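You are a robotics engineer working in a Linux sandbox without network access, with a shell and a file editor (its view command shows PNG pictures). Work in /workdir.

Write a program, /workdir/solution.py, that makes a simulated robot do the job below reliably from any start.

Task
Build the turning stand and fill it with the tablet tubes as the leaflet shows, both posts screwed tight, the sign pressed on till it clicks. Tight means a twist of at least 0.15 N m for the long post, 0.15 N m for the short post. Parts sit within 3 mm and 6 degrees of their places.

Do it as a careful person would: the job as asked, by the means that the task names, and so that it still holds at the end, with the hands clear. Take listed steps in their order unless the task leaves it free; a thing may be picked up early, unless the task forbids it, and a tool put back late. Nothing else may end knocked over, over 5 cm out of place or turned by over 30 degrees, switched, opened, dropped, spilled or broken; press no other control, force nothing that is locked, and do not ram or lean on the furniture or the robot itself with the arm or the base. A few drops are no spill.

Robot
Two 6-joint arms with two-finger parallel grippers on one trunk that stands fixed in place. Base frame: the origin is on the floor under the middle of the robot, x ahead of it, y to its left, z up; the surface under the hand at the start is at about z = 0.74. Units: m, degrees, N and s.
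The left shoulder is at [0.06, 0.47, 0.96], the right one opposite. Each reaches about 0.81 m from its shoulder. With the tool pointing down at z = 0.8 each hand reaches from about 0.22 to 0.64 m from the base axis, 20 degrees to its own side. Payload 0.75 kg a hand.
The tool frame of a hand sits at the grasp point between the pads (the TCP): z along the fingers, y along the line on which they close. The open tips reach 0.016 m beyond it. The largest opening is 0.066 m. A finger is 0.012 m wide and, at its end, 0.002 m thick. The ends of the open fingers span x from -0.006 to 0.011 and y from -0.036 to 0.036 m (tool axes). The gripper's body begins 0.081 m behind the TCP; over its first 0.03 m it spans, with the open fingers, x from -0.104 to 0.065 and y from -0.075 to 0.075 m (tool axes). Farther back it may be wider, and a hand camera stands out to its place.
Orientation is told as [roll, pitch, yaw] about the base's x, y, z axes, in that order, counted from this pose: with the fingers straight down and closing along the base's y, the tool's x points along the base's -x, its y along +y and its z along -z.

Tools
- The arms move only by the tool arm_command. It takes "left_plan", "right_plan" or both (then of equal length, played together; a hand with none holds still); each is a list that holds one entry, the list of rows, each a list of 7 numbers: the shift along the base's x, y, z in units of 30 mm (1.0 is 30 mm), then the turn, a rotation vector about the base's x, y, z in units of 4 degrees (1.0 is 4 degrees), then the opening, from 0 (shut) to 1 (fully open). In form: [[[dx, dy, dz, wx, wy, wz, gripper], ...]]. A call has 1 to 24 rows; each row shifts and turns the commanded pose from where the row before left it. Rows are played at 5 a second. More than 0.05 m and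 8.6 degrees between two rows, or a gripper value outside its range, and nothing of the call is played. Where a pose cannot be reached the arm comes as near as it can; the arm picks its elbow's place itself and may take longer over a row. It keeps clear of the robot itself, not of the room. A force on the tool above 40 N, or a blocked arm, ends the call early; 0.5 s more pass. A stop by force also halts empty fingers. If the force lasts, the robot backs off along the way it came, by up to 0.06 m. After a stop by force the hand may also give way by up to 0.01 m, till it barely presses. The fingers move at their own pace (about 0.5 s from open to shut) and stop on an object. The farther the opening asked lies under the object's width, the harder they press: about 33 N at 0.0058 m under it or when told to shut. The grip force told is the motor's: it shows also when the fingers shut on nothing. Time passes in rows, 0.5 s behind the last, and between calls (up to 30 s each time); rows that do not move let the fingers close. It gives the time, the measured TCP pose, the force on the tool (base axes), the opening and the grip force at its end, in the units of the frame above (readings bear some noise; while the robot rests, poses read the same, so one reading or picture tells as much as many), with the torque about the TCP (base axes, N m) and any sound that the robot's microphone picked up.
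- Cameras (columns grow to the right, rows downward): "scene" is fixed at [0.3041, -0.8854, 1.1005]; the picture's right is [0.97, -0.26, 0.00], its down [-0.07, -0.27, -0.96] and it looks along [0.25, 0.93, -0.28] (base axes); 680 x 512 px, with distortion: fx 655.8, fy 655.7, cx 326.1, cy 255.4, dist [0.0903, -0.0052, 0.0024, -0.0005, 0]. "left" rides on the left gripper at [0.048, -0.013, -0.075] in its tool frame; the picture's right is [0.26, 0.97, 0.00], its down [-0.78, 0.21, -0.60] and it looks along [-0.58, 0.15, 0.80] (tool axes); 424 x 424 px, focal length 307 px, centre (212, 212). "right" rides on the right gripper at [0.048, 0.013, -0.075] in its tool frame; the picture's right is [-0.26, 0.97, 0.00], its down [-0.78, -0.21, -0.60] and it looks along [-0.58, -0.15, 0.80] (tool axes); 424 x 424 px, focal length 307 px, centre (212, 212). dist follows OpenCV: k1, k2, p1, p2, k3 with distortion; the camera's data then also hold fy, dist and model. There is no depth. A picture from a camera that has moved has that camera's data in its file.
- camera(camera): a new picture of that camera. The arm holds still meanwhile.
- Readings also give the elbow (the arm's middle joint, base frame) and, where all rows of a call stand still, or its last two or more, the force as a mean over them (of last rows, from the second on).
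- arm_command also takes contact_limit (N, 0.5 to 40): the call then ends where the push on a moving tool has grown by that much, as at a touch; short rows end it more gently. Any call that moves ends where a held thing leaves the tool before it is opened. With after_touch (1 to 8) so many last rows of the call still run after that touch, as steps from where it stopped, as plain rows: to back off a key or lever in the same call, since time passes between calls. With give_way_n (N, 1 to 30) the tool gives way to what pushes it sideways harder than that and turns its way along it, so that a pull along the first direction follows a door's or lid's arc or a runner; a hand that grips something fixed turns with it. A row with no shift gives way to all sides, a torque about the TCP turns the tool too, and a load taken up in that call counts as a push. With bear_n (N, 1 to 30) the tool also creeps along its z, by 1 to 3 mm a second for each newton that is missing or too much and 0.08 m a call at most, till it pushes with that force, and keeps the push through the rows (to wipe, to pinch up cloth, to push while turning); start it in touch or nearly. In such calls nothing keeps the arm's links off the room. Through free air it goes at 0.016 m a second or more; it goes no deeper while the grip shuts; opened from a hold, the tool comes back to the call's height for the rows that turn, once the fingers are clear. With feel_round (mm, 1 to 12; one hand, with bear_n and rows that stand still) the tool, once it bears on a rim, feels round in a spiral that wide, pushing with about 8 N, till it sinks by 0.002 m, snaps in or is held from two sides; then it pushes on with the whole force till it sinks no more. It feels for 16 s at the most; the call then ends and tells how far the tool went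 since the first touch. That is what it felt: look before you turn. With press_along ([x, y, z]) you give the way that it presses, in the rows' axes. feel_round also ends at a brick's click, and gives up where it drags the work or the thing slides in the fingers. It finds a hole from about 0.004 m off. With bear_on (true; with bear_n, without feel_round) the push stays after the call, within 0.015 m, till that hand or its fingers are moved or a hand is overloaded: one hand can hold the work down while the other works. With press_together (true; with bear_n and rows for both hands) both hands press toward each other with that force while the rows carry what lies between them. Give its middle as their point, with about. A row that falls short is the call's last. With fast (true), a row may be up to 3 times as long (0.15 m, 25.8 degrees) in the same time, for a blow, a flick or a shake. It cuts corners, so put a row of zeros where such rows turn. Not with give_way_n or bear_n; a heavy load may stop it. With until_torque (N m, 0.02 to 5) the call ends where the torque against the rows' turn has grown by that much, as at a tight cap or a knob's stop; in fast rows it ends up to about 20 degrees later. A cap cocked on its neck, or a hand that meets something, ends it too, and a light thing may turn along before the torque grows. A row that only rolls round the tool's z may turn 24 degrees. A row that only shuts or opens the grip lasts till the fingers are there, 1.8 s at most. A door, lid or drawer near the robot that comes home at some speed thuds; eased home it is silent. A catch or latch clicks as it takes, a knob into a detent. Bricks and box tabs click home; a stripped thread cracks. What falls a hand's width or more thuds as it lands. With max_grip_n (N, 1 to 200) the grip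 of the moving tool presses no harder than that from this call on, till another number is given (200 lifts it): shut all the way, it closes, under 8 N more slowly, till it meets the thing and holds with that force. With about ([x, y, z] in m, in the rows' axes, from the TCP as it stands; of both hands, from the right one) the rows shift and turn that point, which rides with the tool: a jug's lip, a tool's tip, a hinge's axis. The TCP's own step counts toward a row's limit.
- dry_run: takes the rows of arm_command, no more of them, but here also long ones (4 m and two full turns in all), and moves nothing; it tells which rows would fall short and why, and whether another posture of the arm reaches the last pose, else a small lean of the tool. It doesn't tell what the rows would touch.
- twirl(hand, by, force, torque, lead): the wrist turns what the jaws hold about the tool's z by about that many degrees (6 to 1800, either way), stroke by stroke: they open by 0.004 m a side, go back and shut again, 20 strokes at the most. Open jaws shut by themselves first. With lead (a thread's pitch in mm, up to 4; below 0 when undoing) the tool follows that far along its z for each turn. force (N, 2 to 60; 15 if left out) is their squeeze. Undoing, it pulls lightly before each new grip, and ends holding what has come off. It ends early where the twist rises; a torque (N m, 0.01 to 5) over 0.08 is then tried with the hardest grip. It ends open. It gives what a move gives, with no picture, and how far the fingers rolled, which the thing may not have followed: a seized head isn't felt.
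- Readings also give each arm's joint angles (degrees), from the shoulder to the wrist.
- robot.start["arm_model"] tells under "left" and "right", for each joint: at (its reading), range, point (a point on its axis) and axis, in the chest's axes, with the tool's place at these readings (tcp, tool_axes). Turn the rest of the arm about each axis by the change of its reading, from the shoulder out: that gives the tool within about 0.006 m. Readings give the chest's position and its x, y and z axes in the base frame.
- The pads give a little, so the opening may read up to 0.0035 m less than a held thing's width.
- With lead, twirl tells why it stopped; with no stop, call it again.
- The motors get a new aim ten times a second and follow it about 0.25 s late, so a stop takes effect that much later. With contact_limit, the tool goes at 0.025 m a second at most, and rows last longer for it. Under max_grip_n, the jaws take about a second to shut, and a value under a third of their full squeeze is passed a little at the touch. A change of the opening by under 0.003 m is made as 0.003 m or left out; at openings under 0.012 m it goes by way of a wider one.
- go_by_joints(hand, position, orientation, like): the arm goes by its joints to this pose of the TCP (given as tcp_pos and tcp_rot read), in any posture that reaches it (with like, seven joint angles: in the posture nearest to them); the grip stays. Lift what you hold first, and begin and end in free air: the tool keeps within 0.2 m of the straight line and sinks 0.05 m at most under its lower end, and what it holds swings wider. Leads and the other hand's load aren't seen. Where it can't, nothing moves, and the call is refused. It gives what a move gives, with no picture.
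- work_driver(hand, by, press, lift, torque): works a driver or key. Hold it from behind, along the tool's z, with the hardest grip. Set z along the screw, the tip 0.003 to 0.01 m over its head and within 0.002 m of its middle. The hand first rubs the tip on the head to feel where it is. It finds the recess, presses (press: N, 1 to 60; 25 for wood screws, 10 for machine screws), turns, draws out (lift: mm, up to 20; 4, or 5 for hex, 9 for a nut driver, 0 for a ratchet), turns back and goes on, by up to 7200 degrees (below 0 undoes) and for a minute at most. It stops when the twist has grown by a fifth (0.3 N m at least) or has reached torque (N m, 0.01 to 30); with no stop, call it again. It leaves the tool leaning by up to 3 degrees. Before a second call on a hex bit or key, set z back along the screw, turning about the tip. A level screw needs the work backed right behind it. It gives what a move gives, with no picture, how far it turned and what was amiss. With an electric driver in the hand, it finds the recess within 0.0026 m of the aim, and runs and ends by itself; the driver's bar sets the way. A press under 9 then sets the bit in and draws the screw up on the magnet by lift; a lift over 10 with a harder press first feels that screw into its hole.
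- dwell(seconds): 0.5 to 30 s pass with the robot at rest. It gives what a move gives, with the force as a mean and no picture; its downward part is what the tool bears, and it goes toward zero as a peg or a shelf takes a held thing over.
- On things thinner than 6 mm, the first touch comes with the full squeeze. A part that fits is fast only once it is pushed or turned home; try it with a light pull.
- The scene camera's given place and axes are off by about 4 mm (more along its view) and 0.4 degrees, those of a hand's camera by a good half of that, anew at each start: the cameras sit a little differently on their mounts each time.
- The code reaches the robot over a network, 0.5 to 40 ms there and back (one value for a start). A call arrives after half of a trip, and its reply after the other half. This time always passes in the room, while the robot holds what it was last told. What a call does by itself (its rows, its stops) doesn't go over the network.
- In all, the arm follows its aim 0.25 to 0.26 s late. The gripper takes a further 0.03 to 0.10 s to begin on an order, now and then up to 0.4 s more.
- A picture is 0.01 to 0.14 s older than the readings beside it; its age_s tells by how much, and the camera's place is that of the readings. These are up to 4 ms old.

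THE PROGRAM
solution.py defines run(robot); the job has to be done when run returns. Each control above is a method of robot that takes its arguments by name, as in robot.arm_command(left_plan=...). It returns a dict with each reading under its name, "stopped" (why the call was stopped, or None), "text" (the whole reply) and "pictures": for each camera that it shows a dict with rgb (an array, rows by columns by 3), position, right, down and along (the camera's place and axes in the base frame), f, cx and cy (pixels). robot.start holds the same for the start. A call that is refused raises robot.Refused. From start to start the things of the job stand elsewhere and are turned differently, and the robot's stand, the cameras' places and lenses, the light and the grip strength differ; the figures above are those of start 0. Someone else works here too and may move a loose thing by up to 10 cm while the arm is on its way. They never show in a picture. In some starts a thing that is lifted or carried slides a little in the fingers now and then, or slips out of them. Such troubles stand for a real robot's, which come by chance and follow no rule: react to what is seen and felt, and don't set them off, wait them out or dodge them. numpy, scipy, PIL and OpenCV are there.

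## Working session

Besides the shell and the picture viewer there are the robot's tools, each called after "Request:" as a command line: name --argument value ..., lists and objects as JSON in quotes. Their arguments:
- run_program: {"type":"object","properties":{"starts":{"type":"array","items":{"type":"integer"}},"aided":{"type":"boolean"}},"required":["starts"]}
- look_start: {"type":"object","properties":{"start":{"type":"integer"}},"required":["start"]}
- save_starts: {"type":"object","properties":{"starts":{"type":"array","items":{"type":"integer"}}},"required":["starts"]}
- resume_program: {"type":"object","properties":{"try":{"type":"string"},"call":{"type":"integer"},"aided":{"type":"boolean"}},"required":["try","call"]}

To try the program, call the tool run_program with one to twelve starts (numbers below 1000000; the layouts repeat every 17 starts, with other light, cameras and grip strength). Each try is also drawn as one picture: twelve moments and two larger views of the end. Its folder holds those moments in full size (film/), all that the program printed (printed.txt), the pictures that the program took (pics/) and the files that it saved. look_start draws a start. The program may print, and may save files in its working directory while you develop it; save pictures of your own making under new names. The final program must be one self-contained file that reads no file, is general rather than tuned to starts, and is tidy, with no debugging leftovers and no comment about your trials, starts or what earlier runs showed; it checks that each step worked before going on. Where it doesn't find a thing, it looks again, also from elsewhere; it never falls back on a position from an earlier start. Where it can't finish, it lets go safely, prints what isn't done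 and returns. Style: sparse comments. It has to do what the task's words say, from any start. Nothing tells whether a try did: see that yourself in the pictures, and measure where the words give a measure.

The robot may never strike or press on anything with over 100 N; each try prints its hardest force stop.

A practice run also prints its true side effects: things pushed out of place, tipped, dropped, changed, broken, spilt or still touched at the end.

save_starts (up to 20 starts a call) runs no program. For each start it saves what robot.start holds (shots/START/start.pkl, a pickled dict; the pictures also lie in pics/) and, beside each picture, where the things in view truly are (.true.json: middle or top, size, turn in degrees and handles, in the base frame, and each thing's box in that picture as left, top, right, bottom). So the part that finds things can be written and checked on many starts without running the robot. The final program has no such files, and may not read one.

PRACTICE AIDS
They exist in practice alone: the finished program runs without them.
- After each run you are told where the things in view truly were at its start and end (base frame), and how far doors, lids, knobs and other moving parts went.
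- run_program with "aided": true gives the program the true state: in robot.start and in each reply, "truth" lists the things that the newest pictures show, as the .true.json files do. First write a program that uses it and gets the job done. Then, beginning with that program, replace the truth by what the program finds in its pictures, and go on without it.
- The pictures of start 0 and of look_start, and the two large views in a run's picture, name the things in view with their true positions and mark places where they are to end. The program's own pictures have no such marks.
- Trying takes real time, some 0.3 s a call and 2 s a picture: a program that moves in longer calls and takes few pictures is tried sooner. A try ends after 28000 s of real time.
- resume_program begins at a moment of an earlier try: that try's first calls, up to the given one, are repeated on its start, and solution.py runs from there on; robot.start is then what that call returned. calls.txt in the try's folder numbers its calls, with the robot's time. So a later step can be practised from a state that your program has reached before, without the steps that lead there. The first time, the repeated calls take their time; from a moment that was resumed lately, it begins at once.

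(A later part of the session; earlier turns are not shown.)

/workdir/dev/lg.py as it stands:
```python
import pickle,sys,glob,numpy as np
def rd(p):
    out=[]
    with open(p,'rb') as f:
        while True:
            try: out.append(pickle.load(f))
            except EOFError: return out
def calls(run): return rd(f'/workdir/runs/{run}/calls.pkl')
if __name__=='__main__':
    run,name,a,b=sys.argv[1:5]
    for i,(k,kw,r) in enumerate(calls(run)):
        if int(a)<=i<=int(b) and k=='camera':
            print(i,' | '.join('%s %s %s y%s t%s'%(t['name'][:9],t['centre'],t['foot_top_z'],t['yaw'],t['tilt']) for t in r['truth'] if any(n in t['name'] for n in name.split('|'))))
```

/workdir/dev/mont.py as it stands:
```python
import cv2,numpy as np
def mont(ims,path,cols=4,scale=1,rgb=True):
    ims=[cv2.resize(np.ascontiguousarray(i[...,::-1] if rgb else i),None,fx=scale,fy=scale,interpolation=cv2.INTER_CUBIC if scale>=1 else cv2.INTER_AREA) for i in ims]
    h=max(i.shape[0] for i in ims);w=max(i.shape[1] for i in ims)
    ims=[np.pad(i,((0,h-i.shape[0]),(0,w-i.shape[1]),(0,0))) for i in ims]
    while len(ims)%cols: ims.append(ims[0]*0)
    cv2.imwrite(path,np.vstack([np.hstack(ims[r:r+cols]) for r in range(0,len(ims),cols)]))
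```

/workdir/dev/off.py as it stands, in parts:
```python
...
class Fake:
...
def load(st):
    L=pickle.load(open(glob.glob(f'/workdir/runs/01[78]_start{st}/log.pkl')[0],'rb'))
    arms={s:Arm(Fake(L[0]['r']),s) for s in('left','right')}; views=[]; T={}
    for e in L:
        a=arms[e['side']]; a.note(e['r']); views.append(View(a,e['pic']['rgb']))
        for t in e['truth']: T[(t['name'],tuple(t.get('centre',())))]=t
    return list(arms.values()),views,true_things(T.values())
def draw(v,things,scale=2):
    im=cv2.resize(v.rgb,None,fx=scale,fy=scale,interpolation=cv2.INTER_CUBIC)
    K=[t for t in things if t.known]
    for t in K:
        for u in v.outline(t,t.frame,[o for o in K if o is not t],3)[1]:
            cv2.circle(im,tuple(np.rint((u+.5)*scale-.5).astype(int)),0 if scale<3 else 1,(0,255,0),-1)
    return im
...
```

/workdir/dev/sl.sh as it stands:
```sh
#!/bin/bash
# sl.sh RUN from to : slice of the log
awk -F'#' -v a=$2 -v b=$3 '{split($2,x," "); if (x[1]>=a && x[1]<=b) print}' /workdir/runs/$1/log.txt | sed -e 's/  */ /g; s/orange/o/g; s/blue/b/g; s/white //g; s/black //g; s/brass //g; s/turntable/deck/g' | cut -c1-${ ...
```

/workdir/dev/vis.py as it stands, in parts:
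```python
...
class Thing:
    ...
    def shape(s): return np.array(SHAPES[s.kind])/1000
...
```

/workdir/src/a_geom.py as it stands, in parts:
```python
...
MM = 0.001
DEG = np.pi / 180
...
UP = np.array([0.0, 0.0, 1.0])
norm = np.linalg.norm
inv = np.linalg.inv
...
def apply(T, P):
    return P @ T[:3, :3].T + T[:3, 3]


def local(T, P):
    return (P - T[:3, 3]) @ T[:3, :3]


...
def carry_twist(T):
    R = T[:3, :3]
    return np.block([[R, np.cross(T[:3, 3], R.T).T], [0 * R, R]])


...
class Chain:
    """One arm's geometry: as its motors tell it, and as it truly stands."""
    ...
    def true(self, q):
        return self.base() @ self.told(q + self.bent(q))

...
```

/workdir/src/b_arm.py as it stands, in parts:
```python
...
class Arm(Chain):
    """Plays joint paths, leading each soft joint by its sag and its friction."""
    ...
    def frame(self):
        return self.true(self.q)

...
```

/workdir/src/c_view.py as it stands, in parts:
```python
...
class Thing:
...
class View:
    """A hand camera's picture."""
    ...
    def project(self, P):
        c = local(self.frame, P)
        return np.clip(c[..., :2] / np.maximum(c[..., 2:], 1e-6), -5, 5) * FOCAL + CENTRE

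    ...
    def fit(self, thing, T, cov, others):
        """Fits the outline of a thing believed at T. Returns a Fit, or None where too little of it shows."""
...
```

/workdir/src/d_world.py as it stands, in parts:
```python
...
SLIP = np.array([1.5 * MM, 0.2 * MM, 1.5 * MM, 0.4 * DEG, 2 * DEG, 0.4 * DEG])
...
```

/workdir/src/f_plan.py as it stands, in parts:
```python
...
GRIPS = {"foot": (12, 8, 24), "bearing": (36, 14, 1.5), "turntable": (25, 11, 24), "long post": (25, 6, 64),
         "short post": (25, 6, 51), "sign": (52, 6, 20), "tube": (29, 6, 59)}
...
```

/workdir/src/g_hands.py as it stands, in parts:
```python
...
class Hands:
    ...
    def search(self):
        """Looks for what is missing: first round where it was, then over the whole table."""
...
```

View /workdir/v/a.png

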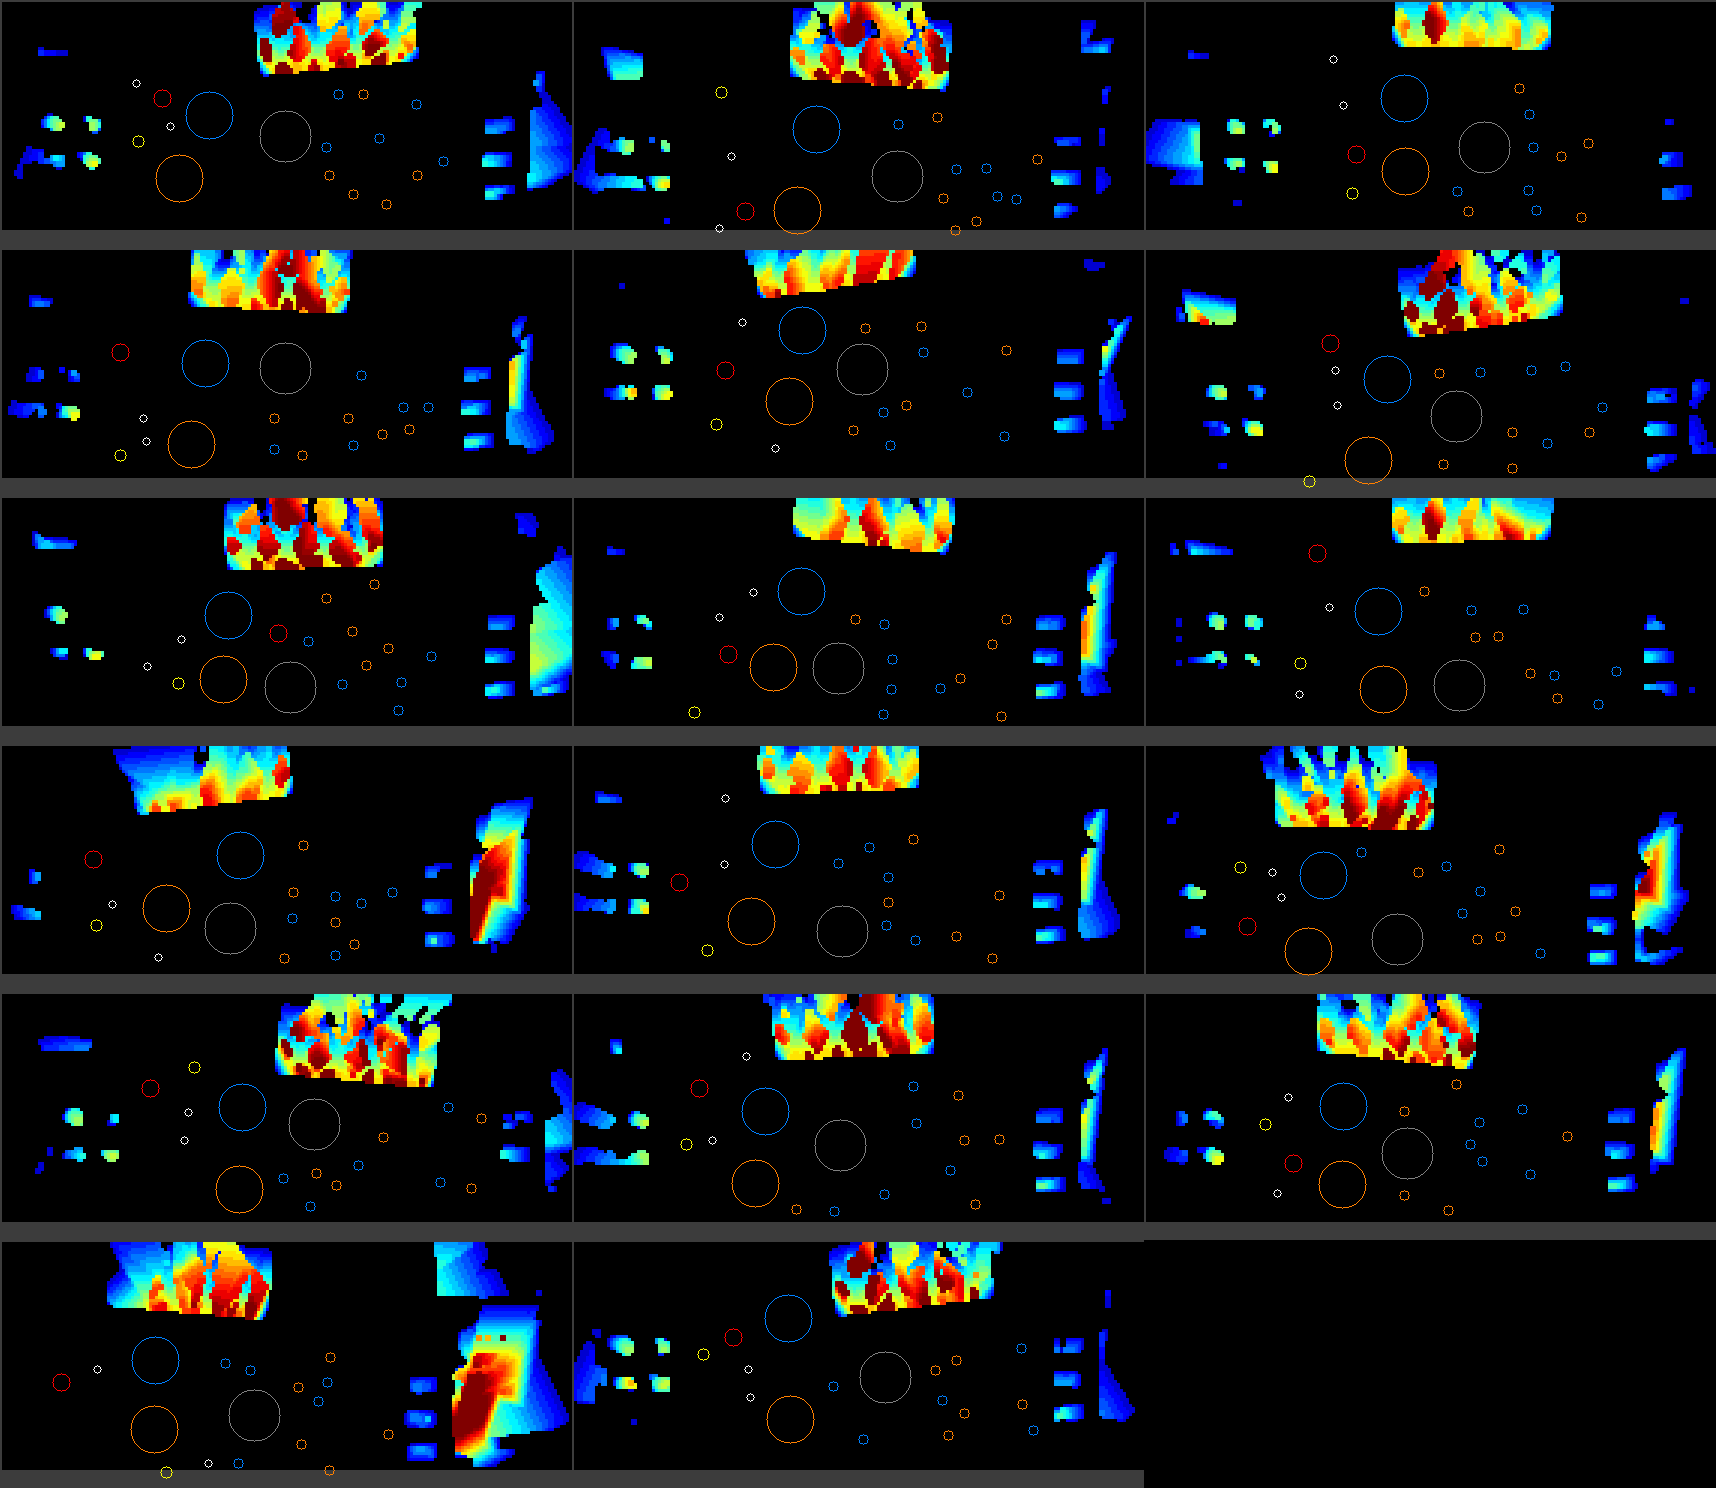

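```bash
cd /workdir; ls runs/020_start25/pics | grep png | tr '\n' ' ' | cut -c1-1500; ls runs/020_start25/pics | wc -l; du -sh runs/020_start25
```

```text
000_left.png 000_right.png 000_scene.png 001_left.png 005_right.png 010_left.png 012_left.png 015_left.png 017_left.png 020_left.png 022_left.png 025_left.png 027_left.png 030_left.png 034_right.png 036_right.png 039_right.png 041_right.png 044_right.png 046_right.png 049_right.png 051_right.png 054_right.png 058_right.png 060_right.png 063_right.png 066_right.png 078_right.png 082_left.png 084_left.png 087_left.png 089_left.png 092_left.png 095_left.png 097_left.png 101_left.png 106_left.png 112_left.png 114_left.png 116_left.png 119_left.png 122_left.png 124_left.png 127_left.png 134_left.png 136_left.png 141_left.png 146_left.png 149_left.png 151_left.png 153_left.png 155_left.png 159_left.png 161_left.png 163_left.png 171_left.png 174_left.png 176_left.png 182_left.png 185_right.png 187_right.png 190_right.png 195_right.png 197_right.png 200_right.png 206_right.png 213_right.png 219_right.png 224_right.png 231_right.png 238_right.png 244_right.png 251_right.png 258_right.png 266_right.png 277_right.png 281_right.png 283_right.png 285_right.png 287_right.png 290_right.png 294_right.png 296_right.png 300_right.png 304_right.png 307_right.png 314_right.png 317_right.png 319_right.png 326_right.png 328_right.png 330_right.png 335_right.png 338_right.png 340_right.png 343_right.png 348_right.png 351_right.png 353_right.png 355_right.png 358_right.png 363_right.png 368_right.png 370_right.png 372_right.png 375_right.png 378_right.png 380_right.png 382_right.png 384_right.png 38
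526
78M	runs/020_start25
```

```bash
cd /workdir/dev; cat > lk.py <<'EOF'
# lk.py RUN n n n : pictures of looks with the believed outlines
from off import *
from lg import rd,calls
START=pickle.load(open('/workdir/runs/017_start17/log.pkl','rb'))[0]['r']
@functools.cache
def rundata(run):
    C=calls(run); ns=[i for i,c in enumerate(C) if c[0]=='camera']
    P=sorted((p for p in glob.glob(f'/workdir/runs/{run}/pics/*.png') if '/000_' not in p),key=lambda p:int(os.path.basename(p).split('_')[0]))
    return {l[0]:l for l in rd(f'/workdir/runs/{run}/looks.pkl')},dict(zip(ns,P)),C
def look(run,n):
    L,P,C=rundata(run)
    _,side,q,w,err,T=L[n][:6]
    a=Arm(Fake(START),side); a.q,a.width,a.errors=q,w,err
    v=View(a,cv2.imread(P[n])[...,::-1].copy())
    th=[]
    for k,c,F in T: t=Thing(k,c); t.offset=F; th.append(t)
    return v,th
if __name__=='__main__':
    ns=list(map(int,sys.argv[2:])); sc=float(os.environ.get('SC',.55 if len(ns)>2 else .9))
    mont([draw(*look(sys.argv[1],n)) for n in ns],'/workdir/v/a.png',min(3,len(ns)),sc)
EOF
rm ../v/a.png; python3 lk.py 020_start25 272 279 283 292 303 317
```

```text
(no output)
```

View /workdir/v/a.png

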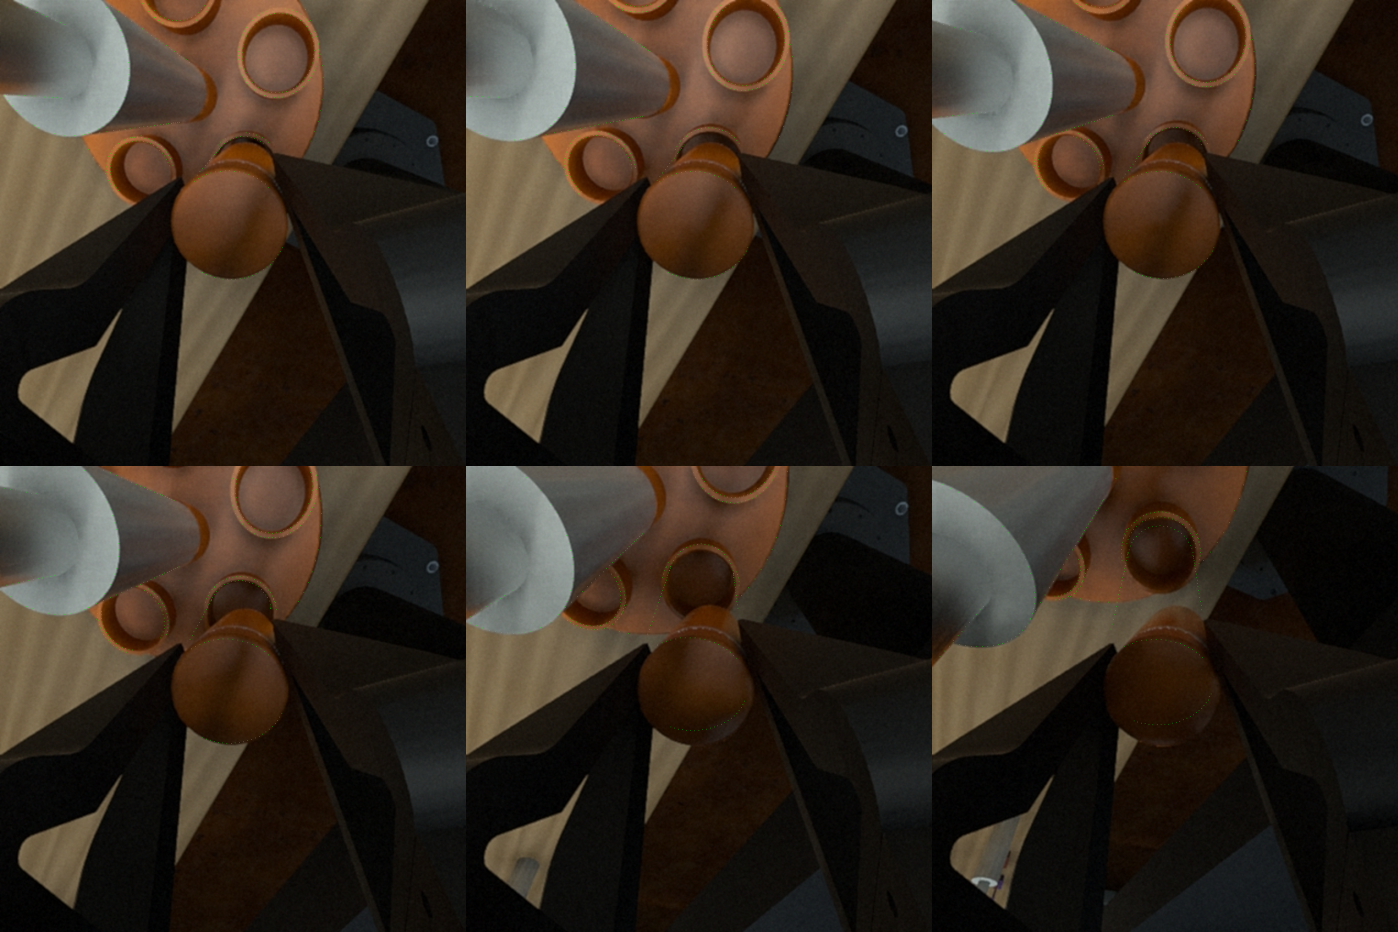

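```bash
cd /workdir/dev; cat > h1.py <<'EOF'
from lk import *
# for each carry: believed in-hand offset change against the offset at the grasp, and the truth's
for run in sys.argv[1:]:
    L,P,C=rundata(run); ns=sorted(L); prev=None; cur=None
    for n in ns:
        _,side,q,w,err,T=L[n]; a=Chain(side); a.errors=err; F=a.true(q); r=C[n][2]
        k=max(i for i in range(n) if C[i][0]!='camera' and side+'_gripper_force' in C[i][2]); held=C[k][2][side+'_gripper_force']>10
        if held:
            i=min(range(len(T)),key=lambda i:norm(apply(T[i][2],GRIPS[T[i][0]][2]*MM*UP)-apply(F,.017*UP))); kind,col,X=T[i]; t=Thing(kind,col)
            c=[x for x in r['truth'] if kind in x['name']]; m=apply(X,t.height/2*UP)
            if not c: continue
            x=min(c,key=lambda x:norm(m-x['centre'])); tr=local(F,np.array(x['centre']))
            top=local(F,apply(X,t.shape[0,4]*UP)); ax=F[:3,:3].T@X[:3,2]; ang=np.arctan2(ax[0],-ax[2])/DEG
            if cur is None: cur=(top,ang); print('\n',run[-2:],n,kind[:5],'%.0f'%ang,end=': ')
            else: d=(top-cur[0])/MM; print('%.1f,%.1f,%.0f°'%(d[0],d[2],ang-cur[1]) if norm(d)>.8 or abs(ang-cur[1])>1.5 else '.',end=' ')
        else: cur=None
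EOF
python3 h1.py 020_start19 020_start28 020_start17 | cut -c1-220
```

```text
 19 56 tube -26: 
 19 80 turnt -18: . . 
 19 100 tube 0: . . 
 19 140 beari -0: . . . . 
 19 168 turnt -18: . . . . . 
 19 202 long  -19: . . . 
 19 291 tube -27: . . . . 
 19 320 tube 28: . . . . -0.4,0.3,-2° -0.4,-0.0,-2° . 
 19 356 tube -21: . 1.0,1.9,-1° 3.2,4.6,0° 2.1,2.3,2° 0.9,1.4,2° 0.7,-0.1,6° 0.6,-0.3,6° -0.2,-1.3,1° 
 19 411 tube -18: . 0.7,-0.9,0° 1.1,-1.3,0° 0.8,-1.3,0° 
 19 436 tube -19: 1.2,-0.8,0° 1.6,-1.2,1° 1.8,-1.5,1° 2.0,-1.8,1° 2.1,-2.1,1° 2.2,-2.0,1° 2.1,-2.0,1° 2.2,-2.0,1° 
 19 475 tube -26: . . . . . . 
 19 512 turnt -35: . . . . 1.0,-0.9,-2° 1.0,-0.9,-2° 2.2,-2.1,-5° 
 19 553 short -36: . . . . 
 19 659 tube -10: . . . 
 19 683 tube 26: . -1.1,0.6,2° -1.4,1.0,2° -1.6,1.4,2° -1.7,1.6,2° -1.8,1.8,2° -1.9,1.9,2° -1.1,2.2,2° 
 19 726 tube -18: . . . . 
 19 774 tube -18: . . . 
 19 808 tube -20: -0.1,0.8,-0° -0.8,-0.5,-1° -1.0,-1.0,-4° -0.1,1.8,-6° -0.1,2.0,-6° 2.7,8.2,-1° 1.5,10.1,-2° 1.0,11.1,-2° 
 19 861 tube -18: . . . 
 28 55 beari 0: . . . . 
 28 80 turnt -0: . . . . 
 28 104 long  -1: . . . 
 28 188 tube -27: . -0.5,0.7,-0° -0.1,0.6,3° 
 28 209 tube -18: . . . . 
 28 239 tube -18: . 0.6,-0.6,0° 0.7,-0.8,-0° 0.9,-1.0,0° 
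 28 273 tube -26: . . . . 
 28 321 tube -27: . . . 0.8,-0.6,0° 0.9,-0.8,0° 1.0,-1.0,0° 
 28 362 turnt -11: . . . 
 28 384 short -10: . . . . . 
 28 494 tube -18: . . . -0.4,-0.1,-2° 
 28 519 tube 26: . . . 0.0,-0.4,-2° 0.0,-0.5,-4° 0.1,-0.6,-4° 0.1,-0.7,-4° 0.1,-0.8,-5° -0.4,-0.5,-7° 0.0,-0.7,-6° 0.1,-0.9,-7° 1.0,-1.1,-4° 1.0,-1.0,-3° 1.0,-1.1,-5° 1.0,-1.2,-6° 1.1,-1.4,-7° 1.1,-1.6,-8° 1.9,-1.7,-5° 2
 28 641 tube -10: . . . -0.7,0.3,-2° 
 28 669 tube -19: . 0.8,-0.3,1° 0.9,-0.5,1° 0.9,-0.5,1° 1.1,-0.6,1° 1.2,-0.7,1° 1.2,-0.8,1° 1.3,-0.8,1° 1.3,-0.9,1° 1.4,-1.0,1° 
 28 716 tube 19: -0.8,0.2,-1° -1.2,0.6,-1° -1.3,0.8,-1° -1.4,0.8,-2° 
 28 743 tube -35: . . . . 
 17 75 beari 0: . . . . 
 17 101 turnt 0: . . . 0.6,0.1,-2° 
 17 128 long  -10: . . . . 
 17 246 tube -27: . . . . 
 17 269 tube 26: . . . . . . . 
 17 302 tube -36: . . . . 
 17 341 tube 26: . . . . 
 17 389 tube -27: . . . . 
 17 417 turnt -9: . . . 
 17 450 short -18: . . . . 
 17 541 tube -19: . . . 
 17 566 tube -27: . . . 
 17 591 tube -35: . . . . . . . 
 17 640 tube -27: . . . 
 17 675 tube -36: . . . 0.5,-0.6,-1° 
```

```bash
cd /workdir/dev; cat > h2.py <<'EOF'
from lk import *
def carries(run):
    L,P,C=rundata(run); cur=[]
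    for n in sorted(L):
        _,side,q,w,err,T=L[n]
        k=max(i for i in range(n) if C[i][0]!='camera' and side+'_gripper_force' in C[i][2]); held=C[k][2][side+'_gripper_force']>10 and w>.008
        if held: cur.append(n)
        elif cur: yield cur; cur=[]
if __name__=='__main__':
  for run in sys.argv[1:]:
    for ns in carries(run):
        v,th=look(run,ns[0]); F=v.arm.frame
        i=min(range(len(th)),key=lambda i:norm(apply(th[i].frame,GRIPS[th[i].kind][2]*MM*UP)-apply(F,.017*UP))); t=th[i]; off=inv(F)@t.frame; out=[]; u0=None
        for n in ns:
            v,_=look(run,n); T=v.arm.frame@off; root=carry_twist(inv(off))*SLIP; root[5]*=t.kind=='turntable'
            f=v.fit(t,T,root@root.T,[])
            if not f: out.append('-'); continue
            u=v.project(apply(f.frame,t.shape[0,4]*UP)); u0=u if u0 is None else u0
            out.append('%.0f,%.0f'%tuple(u-u0) if norm(u-u0)>1.5 else '.')
        print(run[-2:],ns[0],t.kind[:5],*out[:22])
EOF
python3 h2.py 020_start19 020_start28 020_start33 020_start25| grep , | cut -c1-160
```

```text
19 356 tube . . -1,-7 0,4 -1,-9 -0,-4 . . 1,3
19 436 tube . -1,-1 -1,-2 -1,-2 -1,-2 -1,-1 -1,-2 -1,-2 -0,-2
19 512 turnt . . . . . 1,-1 1,-1 0,-3
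19 659 tube . . 1,2 .
19 683 tube . . 1,3 1,3 1,3 1,3 1,3 1,3 -0,-2
19 808 tube . 1,3 0,6 . -3,-11 -0,-5 1,7 -3,-18 -3,-19
28 239 tube . . . . 0,-2
28 519 tube . . . . . . . . . . . . -2,-2 -2,-1 -2,-2 -2,-1 -2,-1 -2,-1 -3,-3 -3,-4 -3,-4 -3,-4
28 669 tube . . . -1,-1 -1,-1 -1,-1 . . -1,-1 -1,-2 -1,-1
28 716 tube . -0,2 -1,2 -1,2 -1,2
33 70 beari . . . . . . . . -0,8 1,3 1,2
33 291 tube . . . . . . . . . . . 0,5 0,2 0,2 0,2 0,2 0,3 0,3 0,3 1,4 0,8
33 367 tube . . . 1,-2
33 416 tube . . -1,-2 . -0,-2
33 444 tube . . . -3,-21 -2,-20 -2,-20 .
33 790 tube . -1,-3 -0,-3 -0,-3 -0,-2
25 256 tube . -1,-2 -1,-1 . . . . . . . . -1,-3 . . -1,-1 -1,-1 -1,-1 -2,-1 -1,-1 -1,-1 .
25 674 tube . . . 1,1
25 756 tube . 1,1 . . . . 1,1
```

```bash
cd /workdir; dev/sl.sh 020_start19 44 70 160; echo; dev/sl.sh 020_start19 354 400 170
```

```text
 88 #44 place_foot
 88 #44 shift 
 88 #44 carry o deck right tilt 26 cost 0.5 ->None [ 640.2 -400.0 740.0]
 88 #44 take o deck right 
 106 #47 look r 6 o deck 0.72/452 d0.3 err[-4.1 1.7 -0.5] tilt 0/0.0
 109 #49 look r 4 o deck 0.64/643 d0.1 err[-4.1 1.8 -0.5] tilt 0/0.0
 112 #51 look r 4 o deck 0.56/600 d0.0 err[-4.1 1.7 -0.5] tilt 0/0.0
 112 #51 align 0
 115 #53 >> stopped in row 8 (right hand): the held thing left the tool; the commanded pose is now the measured one heard None
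 115 #53 SETBACK the o deck slipped out
 115 #53 recover
 119 #56 look r 3 
 119 #56 search
 130 #60 look l 6 
 132 #62 look l 8 
 136 #64 look l 9 
 136 #64 place_foot
 136 #64 shift 
 136 #64 carry o deck right tilt 18 cost 0.7 ->None [ 640.2 -400.0 740.0]
 136 #64 take o deck right 
 147 #68 look r 6 o deck 0.74/485 d0.7 err[-4.2 2.3 -0.5] tilt 0/0.0
 150 #70 look r 4 o deck 0.64/611 d0.2 err[-4.0 2.4 -0.5] tilt 0/0.0

 597 #356 look r 2 o tube5 0.55/107 d4.1 err[-5.4 1.4 13.9] tilt 0/2.8
 597 #356 put right ->o deck [ 355.7 9.5 772.3]
 601 #358 look r 5 o tube5 0.43/108 d0.6 err[-5.6 -2.8 14.0] tilt 2/0.4
 605 #360 look r 5 o deck 0.62/83 d0.4 err[-3.4 1.5 0.6] tilt 1/0.8|o tube5 0.53/110 d3.9 err[-5.9 -1.6 11.1] tilt 0/1.4
 611 #367 look r 5 o deck 0.65/63 d0.2 err[-3.6 1.4 0.7] tilt 1/0.9|o tube5 0.54/110 d3.7 err[-4.9 -2.3 7.6] tilt 3/3.0
 616 #374 look r 5 o deck 0.61/75 d0.2 err[-3.6 1.5 0.9] tilt 2/1.2|o tube5 0.55/106 d3.6 err[-5.4 -2.3 9.8] tilt 3/2.6
 622 #381 look r 5 o deck 0.62/90 d0.1 err[-3.6 1.6 0.9] tilt 2/1.3|o tube5 0.53/107 d1.7 err[-5.0 -2.3 12.0] tilt 3/1.6
 628 #387 align 25 [ 0.6 0.4 6.9] [ 1.2 4.5 6.8] [ 1.0 3.6 6.7] [ 1.1 3.6 6.6] [ 1.0 3.6 6.6] [ 1.7 4.1 6.5] [ 1.6 4.0 6.6] [ 1.7 3.6 3.3] [ 1.0 2.1 3.1] [ 0.9 2.1 3.1] [
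 628 #387 SETBACK the right hand does not settle
 628 #387 recover
 631 #389 look r 5 o tube5 0.44/104 d6.4 err[-4.7 -1.2 13.6] tilt 4/1.9
 631 #389 put right ->None [ 448.4 -100.0 740.0]
 634 #391 look r 2 o tube5 0.58/105 d1.3 err[-5.5 0.1 13.5] tilt 0/3.1
 637 #393 look r 2 o tube5 0.45/106 d6.9 err[-3.1 2.7 12.8] tilt 7/3.6
 640 #394 line err [ 5.1 1.6 15.4] F [ 2.9 3.0 15.0] w 27.6
 640 #394 let_go right ->None [ 448.4 -100.0 740.0]
 647 #399 look r 5 
 647 #399 fill o deck
 647 #399 carry o tube5 right tilt 18 cost 0.2 ->o deck [ 357.2 10.0 771.6]
 647 #399 take o tube5 right 
```

```bash
cd /workdir/dev; cat > h3.py <<'EOF'
from h2 import *
# true motion of the held thing in the hand (world axes of the believed grasp offset), relative to the last look before the grip
for run in sys.argv[1:]:
    L,P,C=rundata(run); N=sorted(L); cnt=0
    for ns in carries(run):
        n0=N[N.index(ns[0])-1]; out=[]; ref=None; big=0; cnt+=1
        for n in [n0]+ns:
            _,side,q,w,err,T=L[n]; a=Chain(side); a.errors=err; F=a.true(q)
            if ref is None: kind=min(T,key=lambda t:norm(apply(t[2],GRIPS[t[0]][2]*MM*UP)-apply(F,.017*UP)))[0]
            c=[x for x in C[n][2]['truth'] if kind in x['name']]
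            if not c: out.append('-'); continue
            x=min(c,key=lambda x:norm(F[:3,3]-.03*UP-x['centre']))
            if ref is None: ref=local(F,np.array(x['centre'])); continue
            d=(x['centre']-apply(F,ref))/MM; out.append('%.0f/%d°'%(d[2],x['tilt'])); big|=abs(d[2])>3.5
        if big: print(run[-2:],'carry',cnt,ns[0],kind,*out[:14])
EOF
python3 h3.py 020_start{17,18,19,25,28,33}; python3 - <<'EOF'
from lg import *
C=calls('020_start19')
for i in (52,53,54): print(i,C[i][0],C[i][2]['t'],C[i][2]['right_tcp_pos'],C[i][2]['right_width'],C[i][2]['right_gripper_force'])
print(np.round(C[53][1]['right_plan'][0],2)[:,2]*30)
EOF
python3 lg.py 020_start19 'orange turn' 50 62; dev/sl.sh 020_start19 806 850 170 2>/dev/null || ./sl.sh 020_start19 806 845 150
```

```text
17 carry 10 450 short post 2/1° 3/0° 3/0° 4/1° 3/0°
19 carry 8 356 tube -14/0° -15/2° -14/0° -14/3° -13/3° -14/3° -14/4° -13/0° -12/7°
19 carry 18 808 tube -15/1° -13/1° -15/1° -15/1° -14/1° -13/3° -12/2° -15/2° -14/1°
33 carry 2 120 tube 169/0° 224/0°
33 carry 6 291 tube 0/0° 0/1° 1/5° 1/5° 1/6° 1/6° 1/5° 2/7° 2/6° 2/6° 2/6° 2/7° 3/5° 2/6°
33 carry 8 393 tube -6/2° -4/2° -4/2° -4/2°
33 carry 10 444 tube -7/1° -6/1° -7/0° -6/0° -6/2° -5/0° -6/2°
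52 arm_command 112.8 [0.4178, 0.0654, 0.7865] 0.0246 32.9
53 arm_command 115.3 [0.4184, 0.0639, 0.8438] 0.0 24.8
54 go_by_joints 116.0 [0.4191, 0.0646, 0.8442] 0.0 24.5
[17.1  5.1 13.5 10.8 10.8 10.8 10.8 10.8 10.8 10.8 10.8  4.5  1.2  0. ]
51 orange tu [0.426, 0.064, 0.759] [0.74, 0.777] y76.0 t0
56 orange tu [0.425, 0.061, 0.759] [0.74, 0.777] y70.0 t0
60 orange tu [0.425, 0.061, 0.759] [0.74, 0.777] y70.0 t0
62 orange tu [0.425, 0.061, 0.759] [0.74, 0.777] y70.0 t0
1244 #808 look r 5 b tube11 0.57/107 d7.3 err[ 0.2 -1.5 12.5] tilt 1/2.0
1244 #808 put right ->b deck [ 356.6 9.0 900.1]
1248 #810 look r 5 b tube11 0.55/107 d2.2 err[-4.7 -2.2 9.7] tilt 1/0.4
1252 #812 look r 3 b deck 0.66/85 d0.2 err[-2.4 1.5 0.5] tilt 0/0.3|b tube11 0.51/107 d2.9 err[-5.4 -2.7 12.3] tilt 1/0.5
1257 #819 look r 3 b deck 0.61/76 d0.2 err[-3.3 0.9 0.3] tilt 2/1.9|b tube11 0.52/105 d4.3 err[-5.7 -3.1 12.9] tilt 1/1.9
1263 #826 look r 4 b deck 0.70/38 d0.3 err[-3.5 0.8 0.4] tilt 2/2.0|b tube11 0.60/97 d4.3 err[-4.6 -2.2 9.5] tilt 1/1.3
1269 #833 look r 3 b deck 0.80/39 d0.3 err[-3.6 0.9 0.6] tilt 2/1.8|b tube11 0.57/99 d0.7 err[-4.9 -2.4 8.1] tilt 3/2.7
1275 #839 align 25 [-1.2 -1.2 7.8] [ 0.3 0.5 7.7] [ 1.5 1.5 7.4] [ 2.0 2.4 7.4] [ 2.1 2.4 7.4] [ 2.2 2.5 7.4] [ 2.3 2.3 7.4] [ 1.9 0.3 9.2] [ 2.4 1.2 
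1275 #839 SETBACK the right hand does not settle
1275 #839 recover
1278 #841 look r 5 b tube11 0.73/108 d9.9 err[-3.4 -0.9 0.8] tilt 2/2.6
1278 #841 put right ->None [ 388.4 -120.0 740.0]
1283 #844 look r 3 b tube11 0.86/117 d1.8 err[-3.4 0.9 1.6] tilt 2/2.0
```

```bash
cd /workdir/dev; python3 - <<'EOF'
from lg import *
np.set_printoptions(precision=1,suppress=True)
for run,side,a,b in (('020_start21','right',88,94),('020_start20','right',94,101),('020_start17','right',50,60),('020_start19','right',118,127)):
    C=calls(run); print(run)
    for i in range(a,min(b,len(C))):
        k,kw,r=C[i]
        if k=='arm_command' and side+'_plan' in kw: print(i,r['t'],len(kw[side+'_plan'][0]),np.sum(kw[side+'_plan'][0],0)[:3]*30,np.array(r[side+'_tcp_pos'])*1e3,r[side+'_tcp_rot'],r[side+'_contact_force'],r[side+'_width'])
EOF
cat > st.py <<'EOF'
# statistics of puts
import sys,re,collections
S=collections.defaultdict(list)
for run in sys.argv[1:]:
    cur=None
    for l in open(f'/workdir/runs/{run}/log.txt'):
        m=re.search(r'carry (\w+ [a-z ]+?)\d* (left|right) tilt (-?\d+).*->(\w+)',l)
        if m: name=m[1] if m[4]!='None' else 'table'; tilt=m[3]
        if re.search(r' put (left|right)',l): cur=dict(n=l.split()[1],a=0,f=0,t=float(l.split()[0]))
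        if cur:
            cur['a']+=' align ' in l; cur['f']+='it sank' in l
            if 'let_go' in l or 'SETBACK' in l:
                bad=cur['a']>1 or 'SETBACK' in l or cur['f']
                S[name].append('%s%s:%s°a%df%d%s'%(run.split('start')[1],cur['n'],tilt,cur['a'],cur['f'],'X'*('SETBACK' in l)) if bad else '.'); cur=None
for k,v in S.items(): print(k,v.count('.'),'/',len(v),*[x for x in v if x!='.'])
EOF
python3 st.py 020_start{17,18,19,25,28,33}
```

```text
020_start21
89 174.9 13 [ -0.5  -2.3 -71.9] [553.1  -9.5 783.3] [-2.0, -35.1, 19.0] [3.1, 3.6, 2.4] 0.0315
91 176.1 2 [0. 0. 0.] [552.8  -9.5 783. ] [-1.9, -35.0, 18.9] [-6.0, -4.3, 3.1] 0.0117
92 181.4 24 [-133.5   88.4    3.8] [471.6  35.7 783.3] [-2.8, -34.9, 14.2] [0.0, -20.3, 4.3] 0.0117
93 183.4 7 [-34.2  21.2   0.3] [440.9  59.5 783.5] [-3.2, -34.8, 14.2] [-0.4, -24.2, 3.1] 0.0117
020_start20
95 174.5 2 [0. 0. 0.] [552.9   3.  786.9] [-0.2, -36.9, 35.8] [-10.8, -12.4, 4.6] 0.0116
96 179.8 24 [-145.6   62.3    7.2] [450.3  37.  787. ] [0.2, -37.0, 31.5] [15.5, 5.8, -5.0] 0.0116
97 182.8 12 [-68.7  30.2 -10.1] [378.7  74.8 787.4] [0.3, -36.9, 32.3] [2.3, -16.1, 2.5] 0.0116
98 185.3 10 [-38.5  20.   -0.4] [347.8  92.7 787.3] [0.1, -36.6, 31.9] [3.5, -17.7, 4.0] 0.0116
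99 186.8 5 [-8.3 -2.8 -6.5] [347.4  92.8 787.3] [0.0, -37.3, 31.3] [12.1, 1.8, 3.5] 0.0116
100 188.1 4 [-5.5  6.9  5.4] [345.3  93.2 787.3] [0.0, -37.2, 31.2] [6.8, -16.0, 3.3] 0.0118
020_start17
51 111.3 2 [2.6 2.9 5.3] [513.9  -4.2 780. ] [1.1, -24.7, 47.9] [-10.6, -10.9, 2.5] 0.0319
52 112.2 2 [4.3 0.5 8.7] [515.1  -1.7 782.8] [1.3, -25.3, 47.7] [-4.1, -5.5, 0.9] 0.0319
54 113.5 2 [0. 0. 0.] [515.2  -1.  783.7] [1.4, -25.3, 47.7] [-11.2, -11.4, 0.3] 0.0115
55 118.8 24 [-134.8   75.2    0.6] [433.   41.5 783.2] [0.0, -25.2, 43.5] [14.8, 5.3, -0.3] 0.0118
56 119.7 2 [-3.6  7.1  5.9] [418.9  50.3 783.2] [0.0, -24.9, 44.1] [3.0, -11.5, -3.9] 0.0118
57 122.2 10 [-40.6  23.1 -13.8] [377.6  82.9 783.1] [-0.1, -25.0, 44.8] [-0.3, -18.0, 3.5] 0.0115
58 123.7 5 [ 7.8 -8.8  8.6] [377.6  82.7 783.1] [0.2, -25.5, 45.0] [15.1, 14.7, -5.4] 0.0115
59 125.2 5 [ 3.2 -6.4 -0.2] [373.1  80.2 783.2] [0.5, -25.6, 45.8] [13.3, 14.7, -6.2] 0.0115
020_start19
118 226.2 24 [-91.3 130.1   5.9] [425.3 -45.  783.8] [-2.5, -10.3, 45.4] [-1.9, -16.2, 4.8] 0.0115
119 229.5 14 [-52.5  70.9   2.2] [380.5  29.  784.3] [-2.3, -10.9, 45.1] [-1.4, -20.9, 2.8] 0.0115
120 232.0 10 [-37.6  24.3   0.6] [344.6  56.9 784.2] [-2.2, -11.5, 45.2] [0.3, -19.9, 2.2] 0.0115
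121 233.0 2 [ 41.1 -21.3   4.3] [344.6  56.5 784. ] [-2.3, -11.4, 45.0] [-7.1, -13.3, -3.7] 0.0115
122 234.1 2 [0. 0. 0.] [344.5  56.5 784.3] [-2.2, -11.3, 45.0] [-2.1, -3.6, 0.3] 0.0315
123 237.3 13 [ 0.3 -0.3 75.8] [345.9  56.  848.4] [-2.6, -10.9, 44.8] [0.0, -0.9, -5.0] 0.0315
124 239.6 9 [-9.4 -7.7 57.6] [341.   49.6 907.4] [-2.9, -10.9, 44.5] [0.5, -1.0, -4.3] 0.0315
126 245.8 24 [ -21.  -524.6  153.6] [ 321.6 -468.4 1085.7] [-0.3, -10.4, 0.2] [5.4, 1.2, 4.1] 0.0315
brass bearing 7 / 8 33#70:35°a2f3X
orange turntable 6 / 6
white long post 6 / 6
orange tube 28 / 34 17#269:-26°a2f0 19#320:-26°a2f0 19#356:18°a1f0X 19#436:18°a2f0 25#256:-18°a4f0 33#291:-18°a4f0X
blue turntable 4 / 6 19#512:35°a2f2 25#480:18°a2f0
white short post 6 / 6
blue tube 28 / 34 17#591:35°a2f0 19#683:-26°a2f1 19#808:18°a1f0X 28#519:-26°a4f0X 28#669:18°a2f0 33#865:35°a3f0
red sign 2 / 6 18#589:26°a2f1 25#802:35°a2f1 28#771:0°a2f0 33#911:35°a2f1
table 3 / 3
```

```bash
cd /workdir/dev; python3 - <<'EOF'
from lg import *
C=calls('020_start25')
for t in C[303][2]['truth']:
    if t['tilt']>2 or 'turn' in t['name']: print(t)
EOF
./sl.sh 020_start28 768 822 170
```

```text
{'name': 'orange turntable', 'centre': [0.345, -0.046, 0.787], 'size': [0.132, 0.132, 0.037], 'yaw': -116.0, 'tilt': 0, 'foot_top_z': [0.768, 0.805]}
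{'name': 'orange tablet tube', 'centre': [0.298, -0.017, 0.837], 'size': [0.029, 0.029, 0.085], 'yaw': 134.0, 'tilt': 14, 'foot_top_z': [0.791, 0.882]}
{'name': 'blue turntable', 'centre': [0.573, 0.136, 0.759], 'size': [0.132, 0.132, 0.037], 'yaw': -72.0, 'tilt': 0, 'foot_top_z': [0.74, 0.777]}
1181 #768 look l 1 red sign 0.77/133 d0.1 
1181 #768 align 0
1186 #771 look l 1 red sign 0.83/102 d0.4 
1186 #771 put left ->short post [ 358.3 87.2 1009.5]
1190 #773 look l 6 red sign 0.85/101 d0.8 
1193 #775 look l 5 short post - d0.1 err[-5.8 1.2 -0.5] tilt 0/0.2|red sign 0.84/101 d0.7 
1196 #779 look l 5 short post - d0.0 err[-5.8 1.2 -0.4] tilt 0/0.1|red sign 0.85/101 d0.1 
1196 #779 align 4 [-1.2 0.3 -0.2] [-1.2 0.9 0.1] [ 0.8 -0.3 -0.2] [ 0.5 0.0 -0.7]
1198 #780 line err [-0.2 1.0 5.1] F [ 4.7 -6.4 4.3] w 52.5
1198 #781 look l 5 red sign 0.85/101 d0.0 
1200 #782 line err [-0.0 -0.5 -0.6] F [-8.6 10.2 -6.9] w 52.5
1200 #783 look l 5 red sign 0.86/101 d0.0 
1202 #785 look l 5 short post - d0.1 err[-6.1 1.1 -0.4] tilt 0/0.1|red sign 0.87/101 d0.1 
1205 #789 look l 5 short post - d0.1 err[-6.1 1.1 -0.4] tilt 0/0.1|red sign 0.86/101 d0.2 
1205 #789 align 4 [ 1.5 -1.4 1.7] [ 0.8 0.2 1.4] [ 0.8 0.2 1.3] [ 0.2 -0.0 0.2]
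1207 #790 line err [-0.3 0.5 1.6] F [ 7.9 -10.0 4.5] w 52.5
1209 #791 line err [-0.7 0.5 2.5] F [ 8.3 -10.1 5.8] w 52.5
1209 #792 look l 5 red sign 0.86/101 d0.1 
1209 #792 let_go left ->short post [ 357.7 87.3 1009.6]
1216 #797 look l 6 
1216 #797 press red sign
1218 #799 look l 6 red sign 0.86/119 d0.9 
1220 #801 look l 6 red sign 0.88/127 d0.9 
1223 #803 look l 5 red sign 0.84/135 d0.6 
1225 #806 look l 5 red sign 0.83/134 d0.2 
1225 #806 align 3 [-1.3 0.8 1.1] [-0.8 0.3 -0.8] [ 0.1 -0.1 0.2]
1233 #816 >> None heard snap
1240 #821 look l 6 
1244 #822 END cpu 64
```

```bash
cd /workdir/dev; cat > tw.py <<'EOF'
import sys,re
for run in sys.argv[1:]:
    seq=None
    for l in list(open(f'/workdir/runs/{run}/log.txt'))+['0 #0 fill']:
        if ' screw ' in l: seq=[]
        m=re.search(r'roll (-?\d+) tw (-?[\d.]+)',l)
        if m and seq is not None: seq.append((int(m[1]),round(float(m[2])*100)))
        if ' fill' in l and seq:
            print(run[-2:],'back',*[-t for a,t in seq if t<0],'| fwd',*[t for a,t in seq[:-10] if t>0][:9],'|',*['%d:%d'%s for s in seq[-10:]]); seq=None
EOF
python3 tw.py 020_start{17,18,19,25,28,33}; python3 - <<'EOF'
from lg import *
C=calls('020_start25'); print([(j['at'],j['range']) for j in C[0][2]['arm_model']['left']['joints']] if 'joints' in C[0][2]['arm_model']['left'] else C[0][2]['arm_model']['left'])
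print(C[553][2]['right_joint angles'])
print([ (s,max(c[2].get('left_gripper_force',0) for c in calls('020_start%d'%s))) for s in (17,18,19,25,28,33)])
EOF
```

```text
17 back 12 10 8 12 12 | fwd 8 11 11 14 13 10 15 17 | -33:12 -27:13 -21:21 -16:26 -14:31 -12:30 -10:34 -8:35 -6:36 -4:38
17 back 9 13 12 8 8 | fwd 11 16 12 12 13 13 | -34:17 -28:13 -22:14 -16:24 -14:23 -12:25 -11:29 -8:32 -6:33 -5:33
18 back 5 5 3 9 6 | fwd 11 15 9 12 8 | -158:-6 -26:11 -20:10 -14:14 -8:18 -6:23 -4:21 -2:30 0:27 2:32
18 back 5 6 9 5 8 | fwd 11 13 12 5 9 9 | -18:8 -11:15 -6:24 -4:21 -2:27 0:26 2:26 4:29 6:32 8:34
19 back 7 12 9 7 12 | fwd 16 10 13 18 16 15 12 14 13 | -15:13 -9:12 -3:17 3:25 5:28 7:27 9:31 11:31 13:34 15:36
19 back 12 11 8 13 14 | fwd 12 14 17 13 15 8 12 14 16 | 1:29 3:34 5:35 7:34 8:35 11:36 13:30 15:24 21:18 27:40
25 back 7 6 11 10 9 | fwd 14 15 13 13 | 157:14 -157:-9 -23:10 -17:13 -12:11 -6:19 0:29 2:31 4:34 6:35
25 back 6 10 11 9 12 | fwd 10 16 12 13 15 | -25:11 -19:10 -13:12 -7:14 -1:27 1:28 3:30 4:29 7:34 9:36
28 back 6 11 13 6 8 | fwd 8 6 11 | 158:10 -157:-8 -19:15 -14:17 -7:11 -1:20 5:27 7:31 9:34 11:35
28 back 8 6 10 6 13 | fwd 14 11 11 10 11 | -157:-13 -27:15 -21:12 -15:13 -9:20 -3:25 -1:31 1:25 3:34 5:40
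33 back 8 6 6 7 5 | fwd 14 9 10 | 158:10 -157:-5 -19:12 -13:4 -7:14 -1:11 4:16 10:26 12:31 14:35
33 back 8 11 7 10 10 6 | fwd 10 8 9 10 13 10 7 13 13 | -8:12 -2:25 0:22 2:29 4:29 6:27 8:30 10:29 12:34 14:37
{'at': [54.86, 30.76, 0.0, 63.85, 0.14, 86.73, 54.51], 'range': [[-175.0, 175.0], [-104.0, 70.0], [0.0, 0.0], [2.0, 178.0], [-175.0, 175.0], [-105.0, 126.0], [-175.0, 175.0]], 'point': [[0.06, 0.47, -0.048], [0.06, 0.47, 0.0], [0.06, 0.47, 0.0], [0.1778, 0.3027, 0.2273], [0.2925, 0.1397, 0.2113], [0.3499, 0.0582, 0.2032], [0.3483, 0.06, 0.0985]], 'axis': [[0.0, 0.0, -1.0], [0.8177, 0.5756, 0.0], [0.0, 0.0, 0.0], [0.8177, 0.5756, 0.0], [-0.5738, 0.8151, 0.0803], [0.8176, 0.5758, -0.0024], [0.0154, -0.0177, 0.9997]], 'slides': [False, False, False, False, False, False, False], 'tcp': [0.3469, 0.0617, 0.0036], 'tool_axes': [[-0.9999, 0.0049, 0.0147], [0.0052, 0.9998, 0.0176], [-0.0146, 0.0177, -0.9997]]}
[56.2, 42.9, 0.0, 17.1, 0.7, 118.5, -0.1]
[(17, 33.8), (18, 33.8), (19, 33.6), (25, 33.7), (28, 28.9), (33, 33.8)]
```

```bash
cd /workdir/dev; python3 - <<'EOF'
from lg import *
import re
for s in (17,18,19,25,28,33):
    run='020_start%d'%s; C=calls(run); L=open(f'/workdir/runs/{run}/log.txt').read().split('\n')
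    for i,l in enumerate(L):
        if ' screw ' in l:
            a=int(l.split()[1][1:]); b=next(int(m.split()[1][1:]) for m in L[i:] if ' fill' in m); nm=' '.join(l.split()[-2:])
            Y=[(t['yaw'],t['foot_top_z'][0]) for k,kw,r in C[a:b+1] if k=='camera' for t in r['truth'] if t['name']==nm]
            print(s,nm,Y[0],Y[-1],(Y[-1][0]-Y[0][0]+180)%360-180)
EOF
```

```text
17 long post (-149.0, 0.811) (-144.0, 0.806) 5.0
17 short post (37.0, 0.939) (48.0, 0.934) 11.0
18 long post (-148.0, 0.811) (-135.0, 0.806) 13.0
18 short post (-168.0, 0.939) (-160.0, 0.934) 8.0
19 long post (-127.0, 0.811) (-134.0, 0.806) -7.0
19 short post (141.0, 0.939) (142.0, 0.934) 1.0
25 long post (-153.0, 0.811) (-143.0, 0.806) 10.0
25 short post (166.0, 0.939) (175.0, 0.934) 9.0
25 short post (166.0, 0.939) (175.0, 0.934) 9.0
28 long post (-123.0, 0.811) (-113.0, 0.806) 10.0
28 short post (168.0, 0.939) (176.0, 0.934) 8.0
33 long post (-135.0, 0.811) (-128.0, 0.806) 7.0
33 short post (144.0, 0.939) (-173.0, 0.934) 43.0
```

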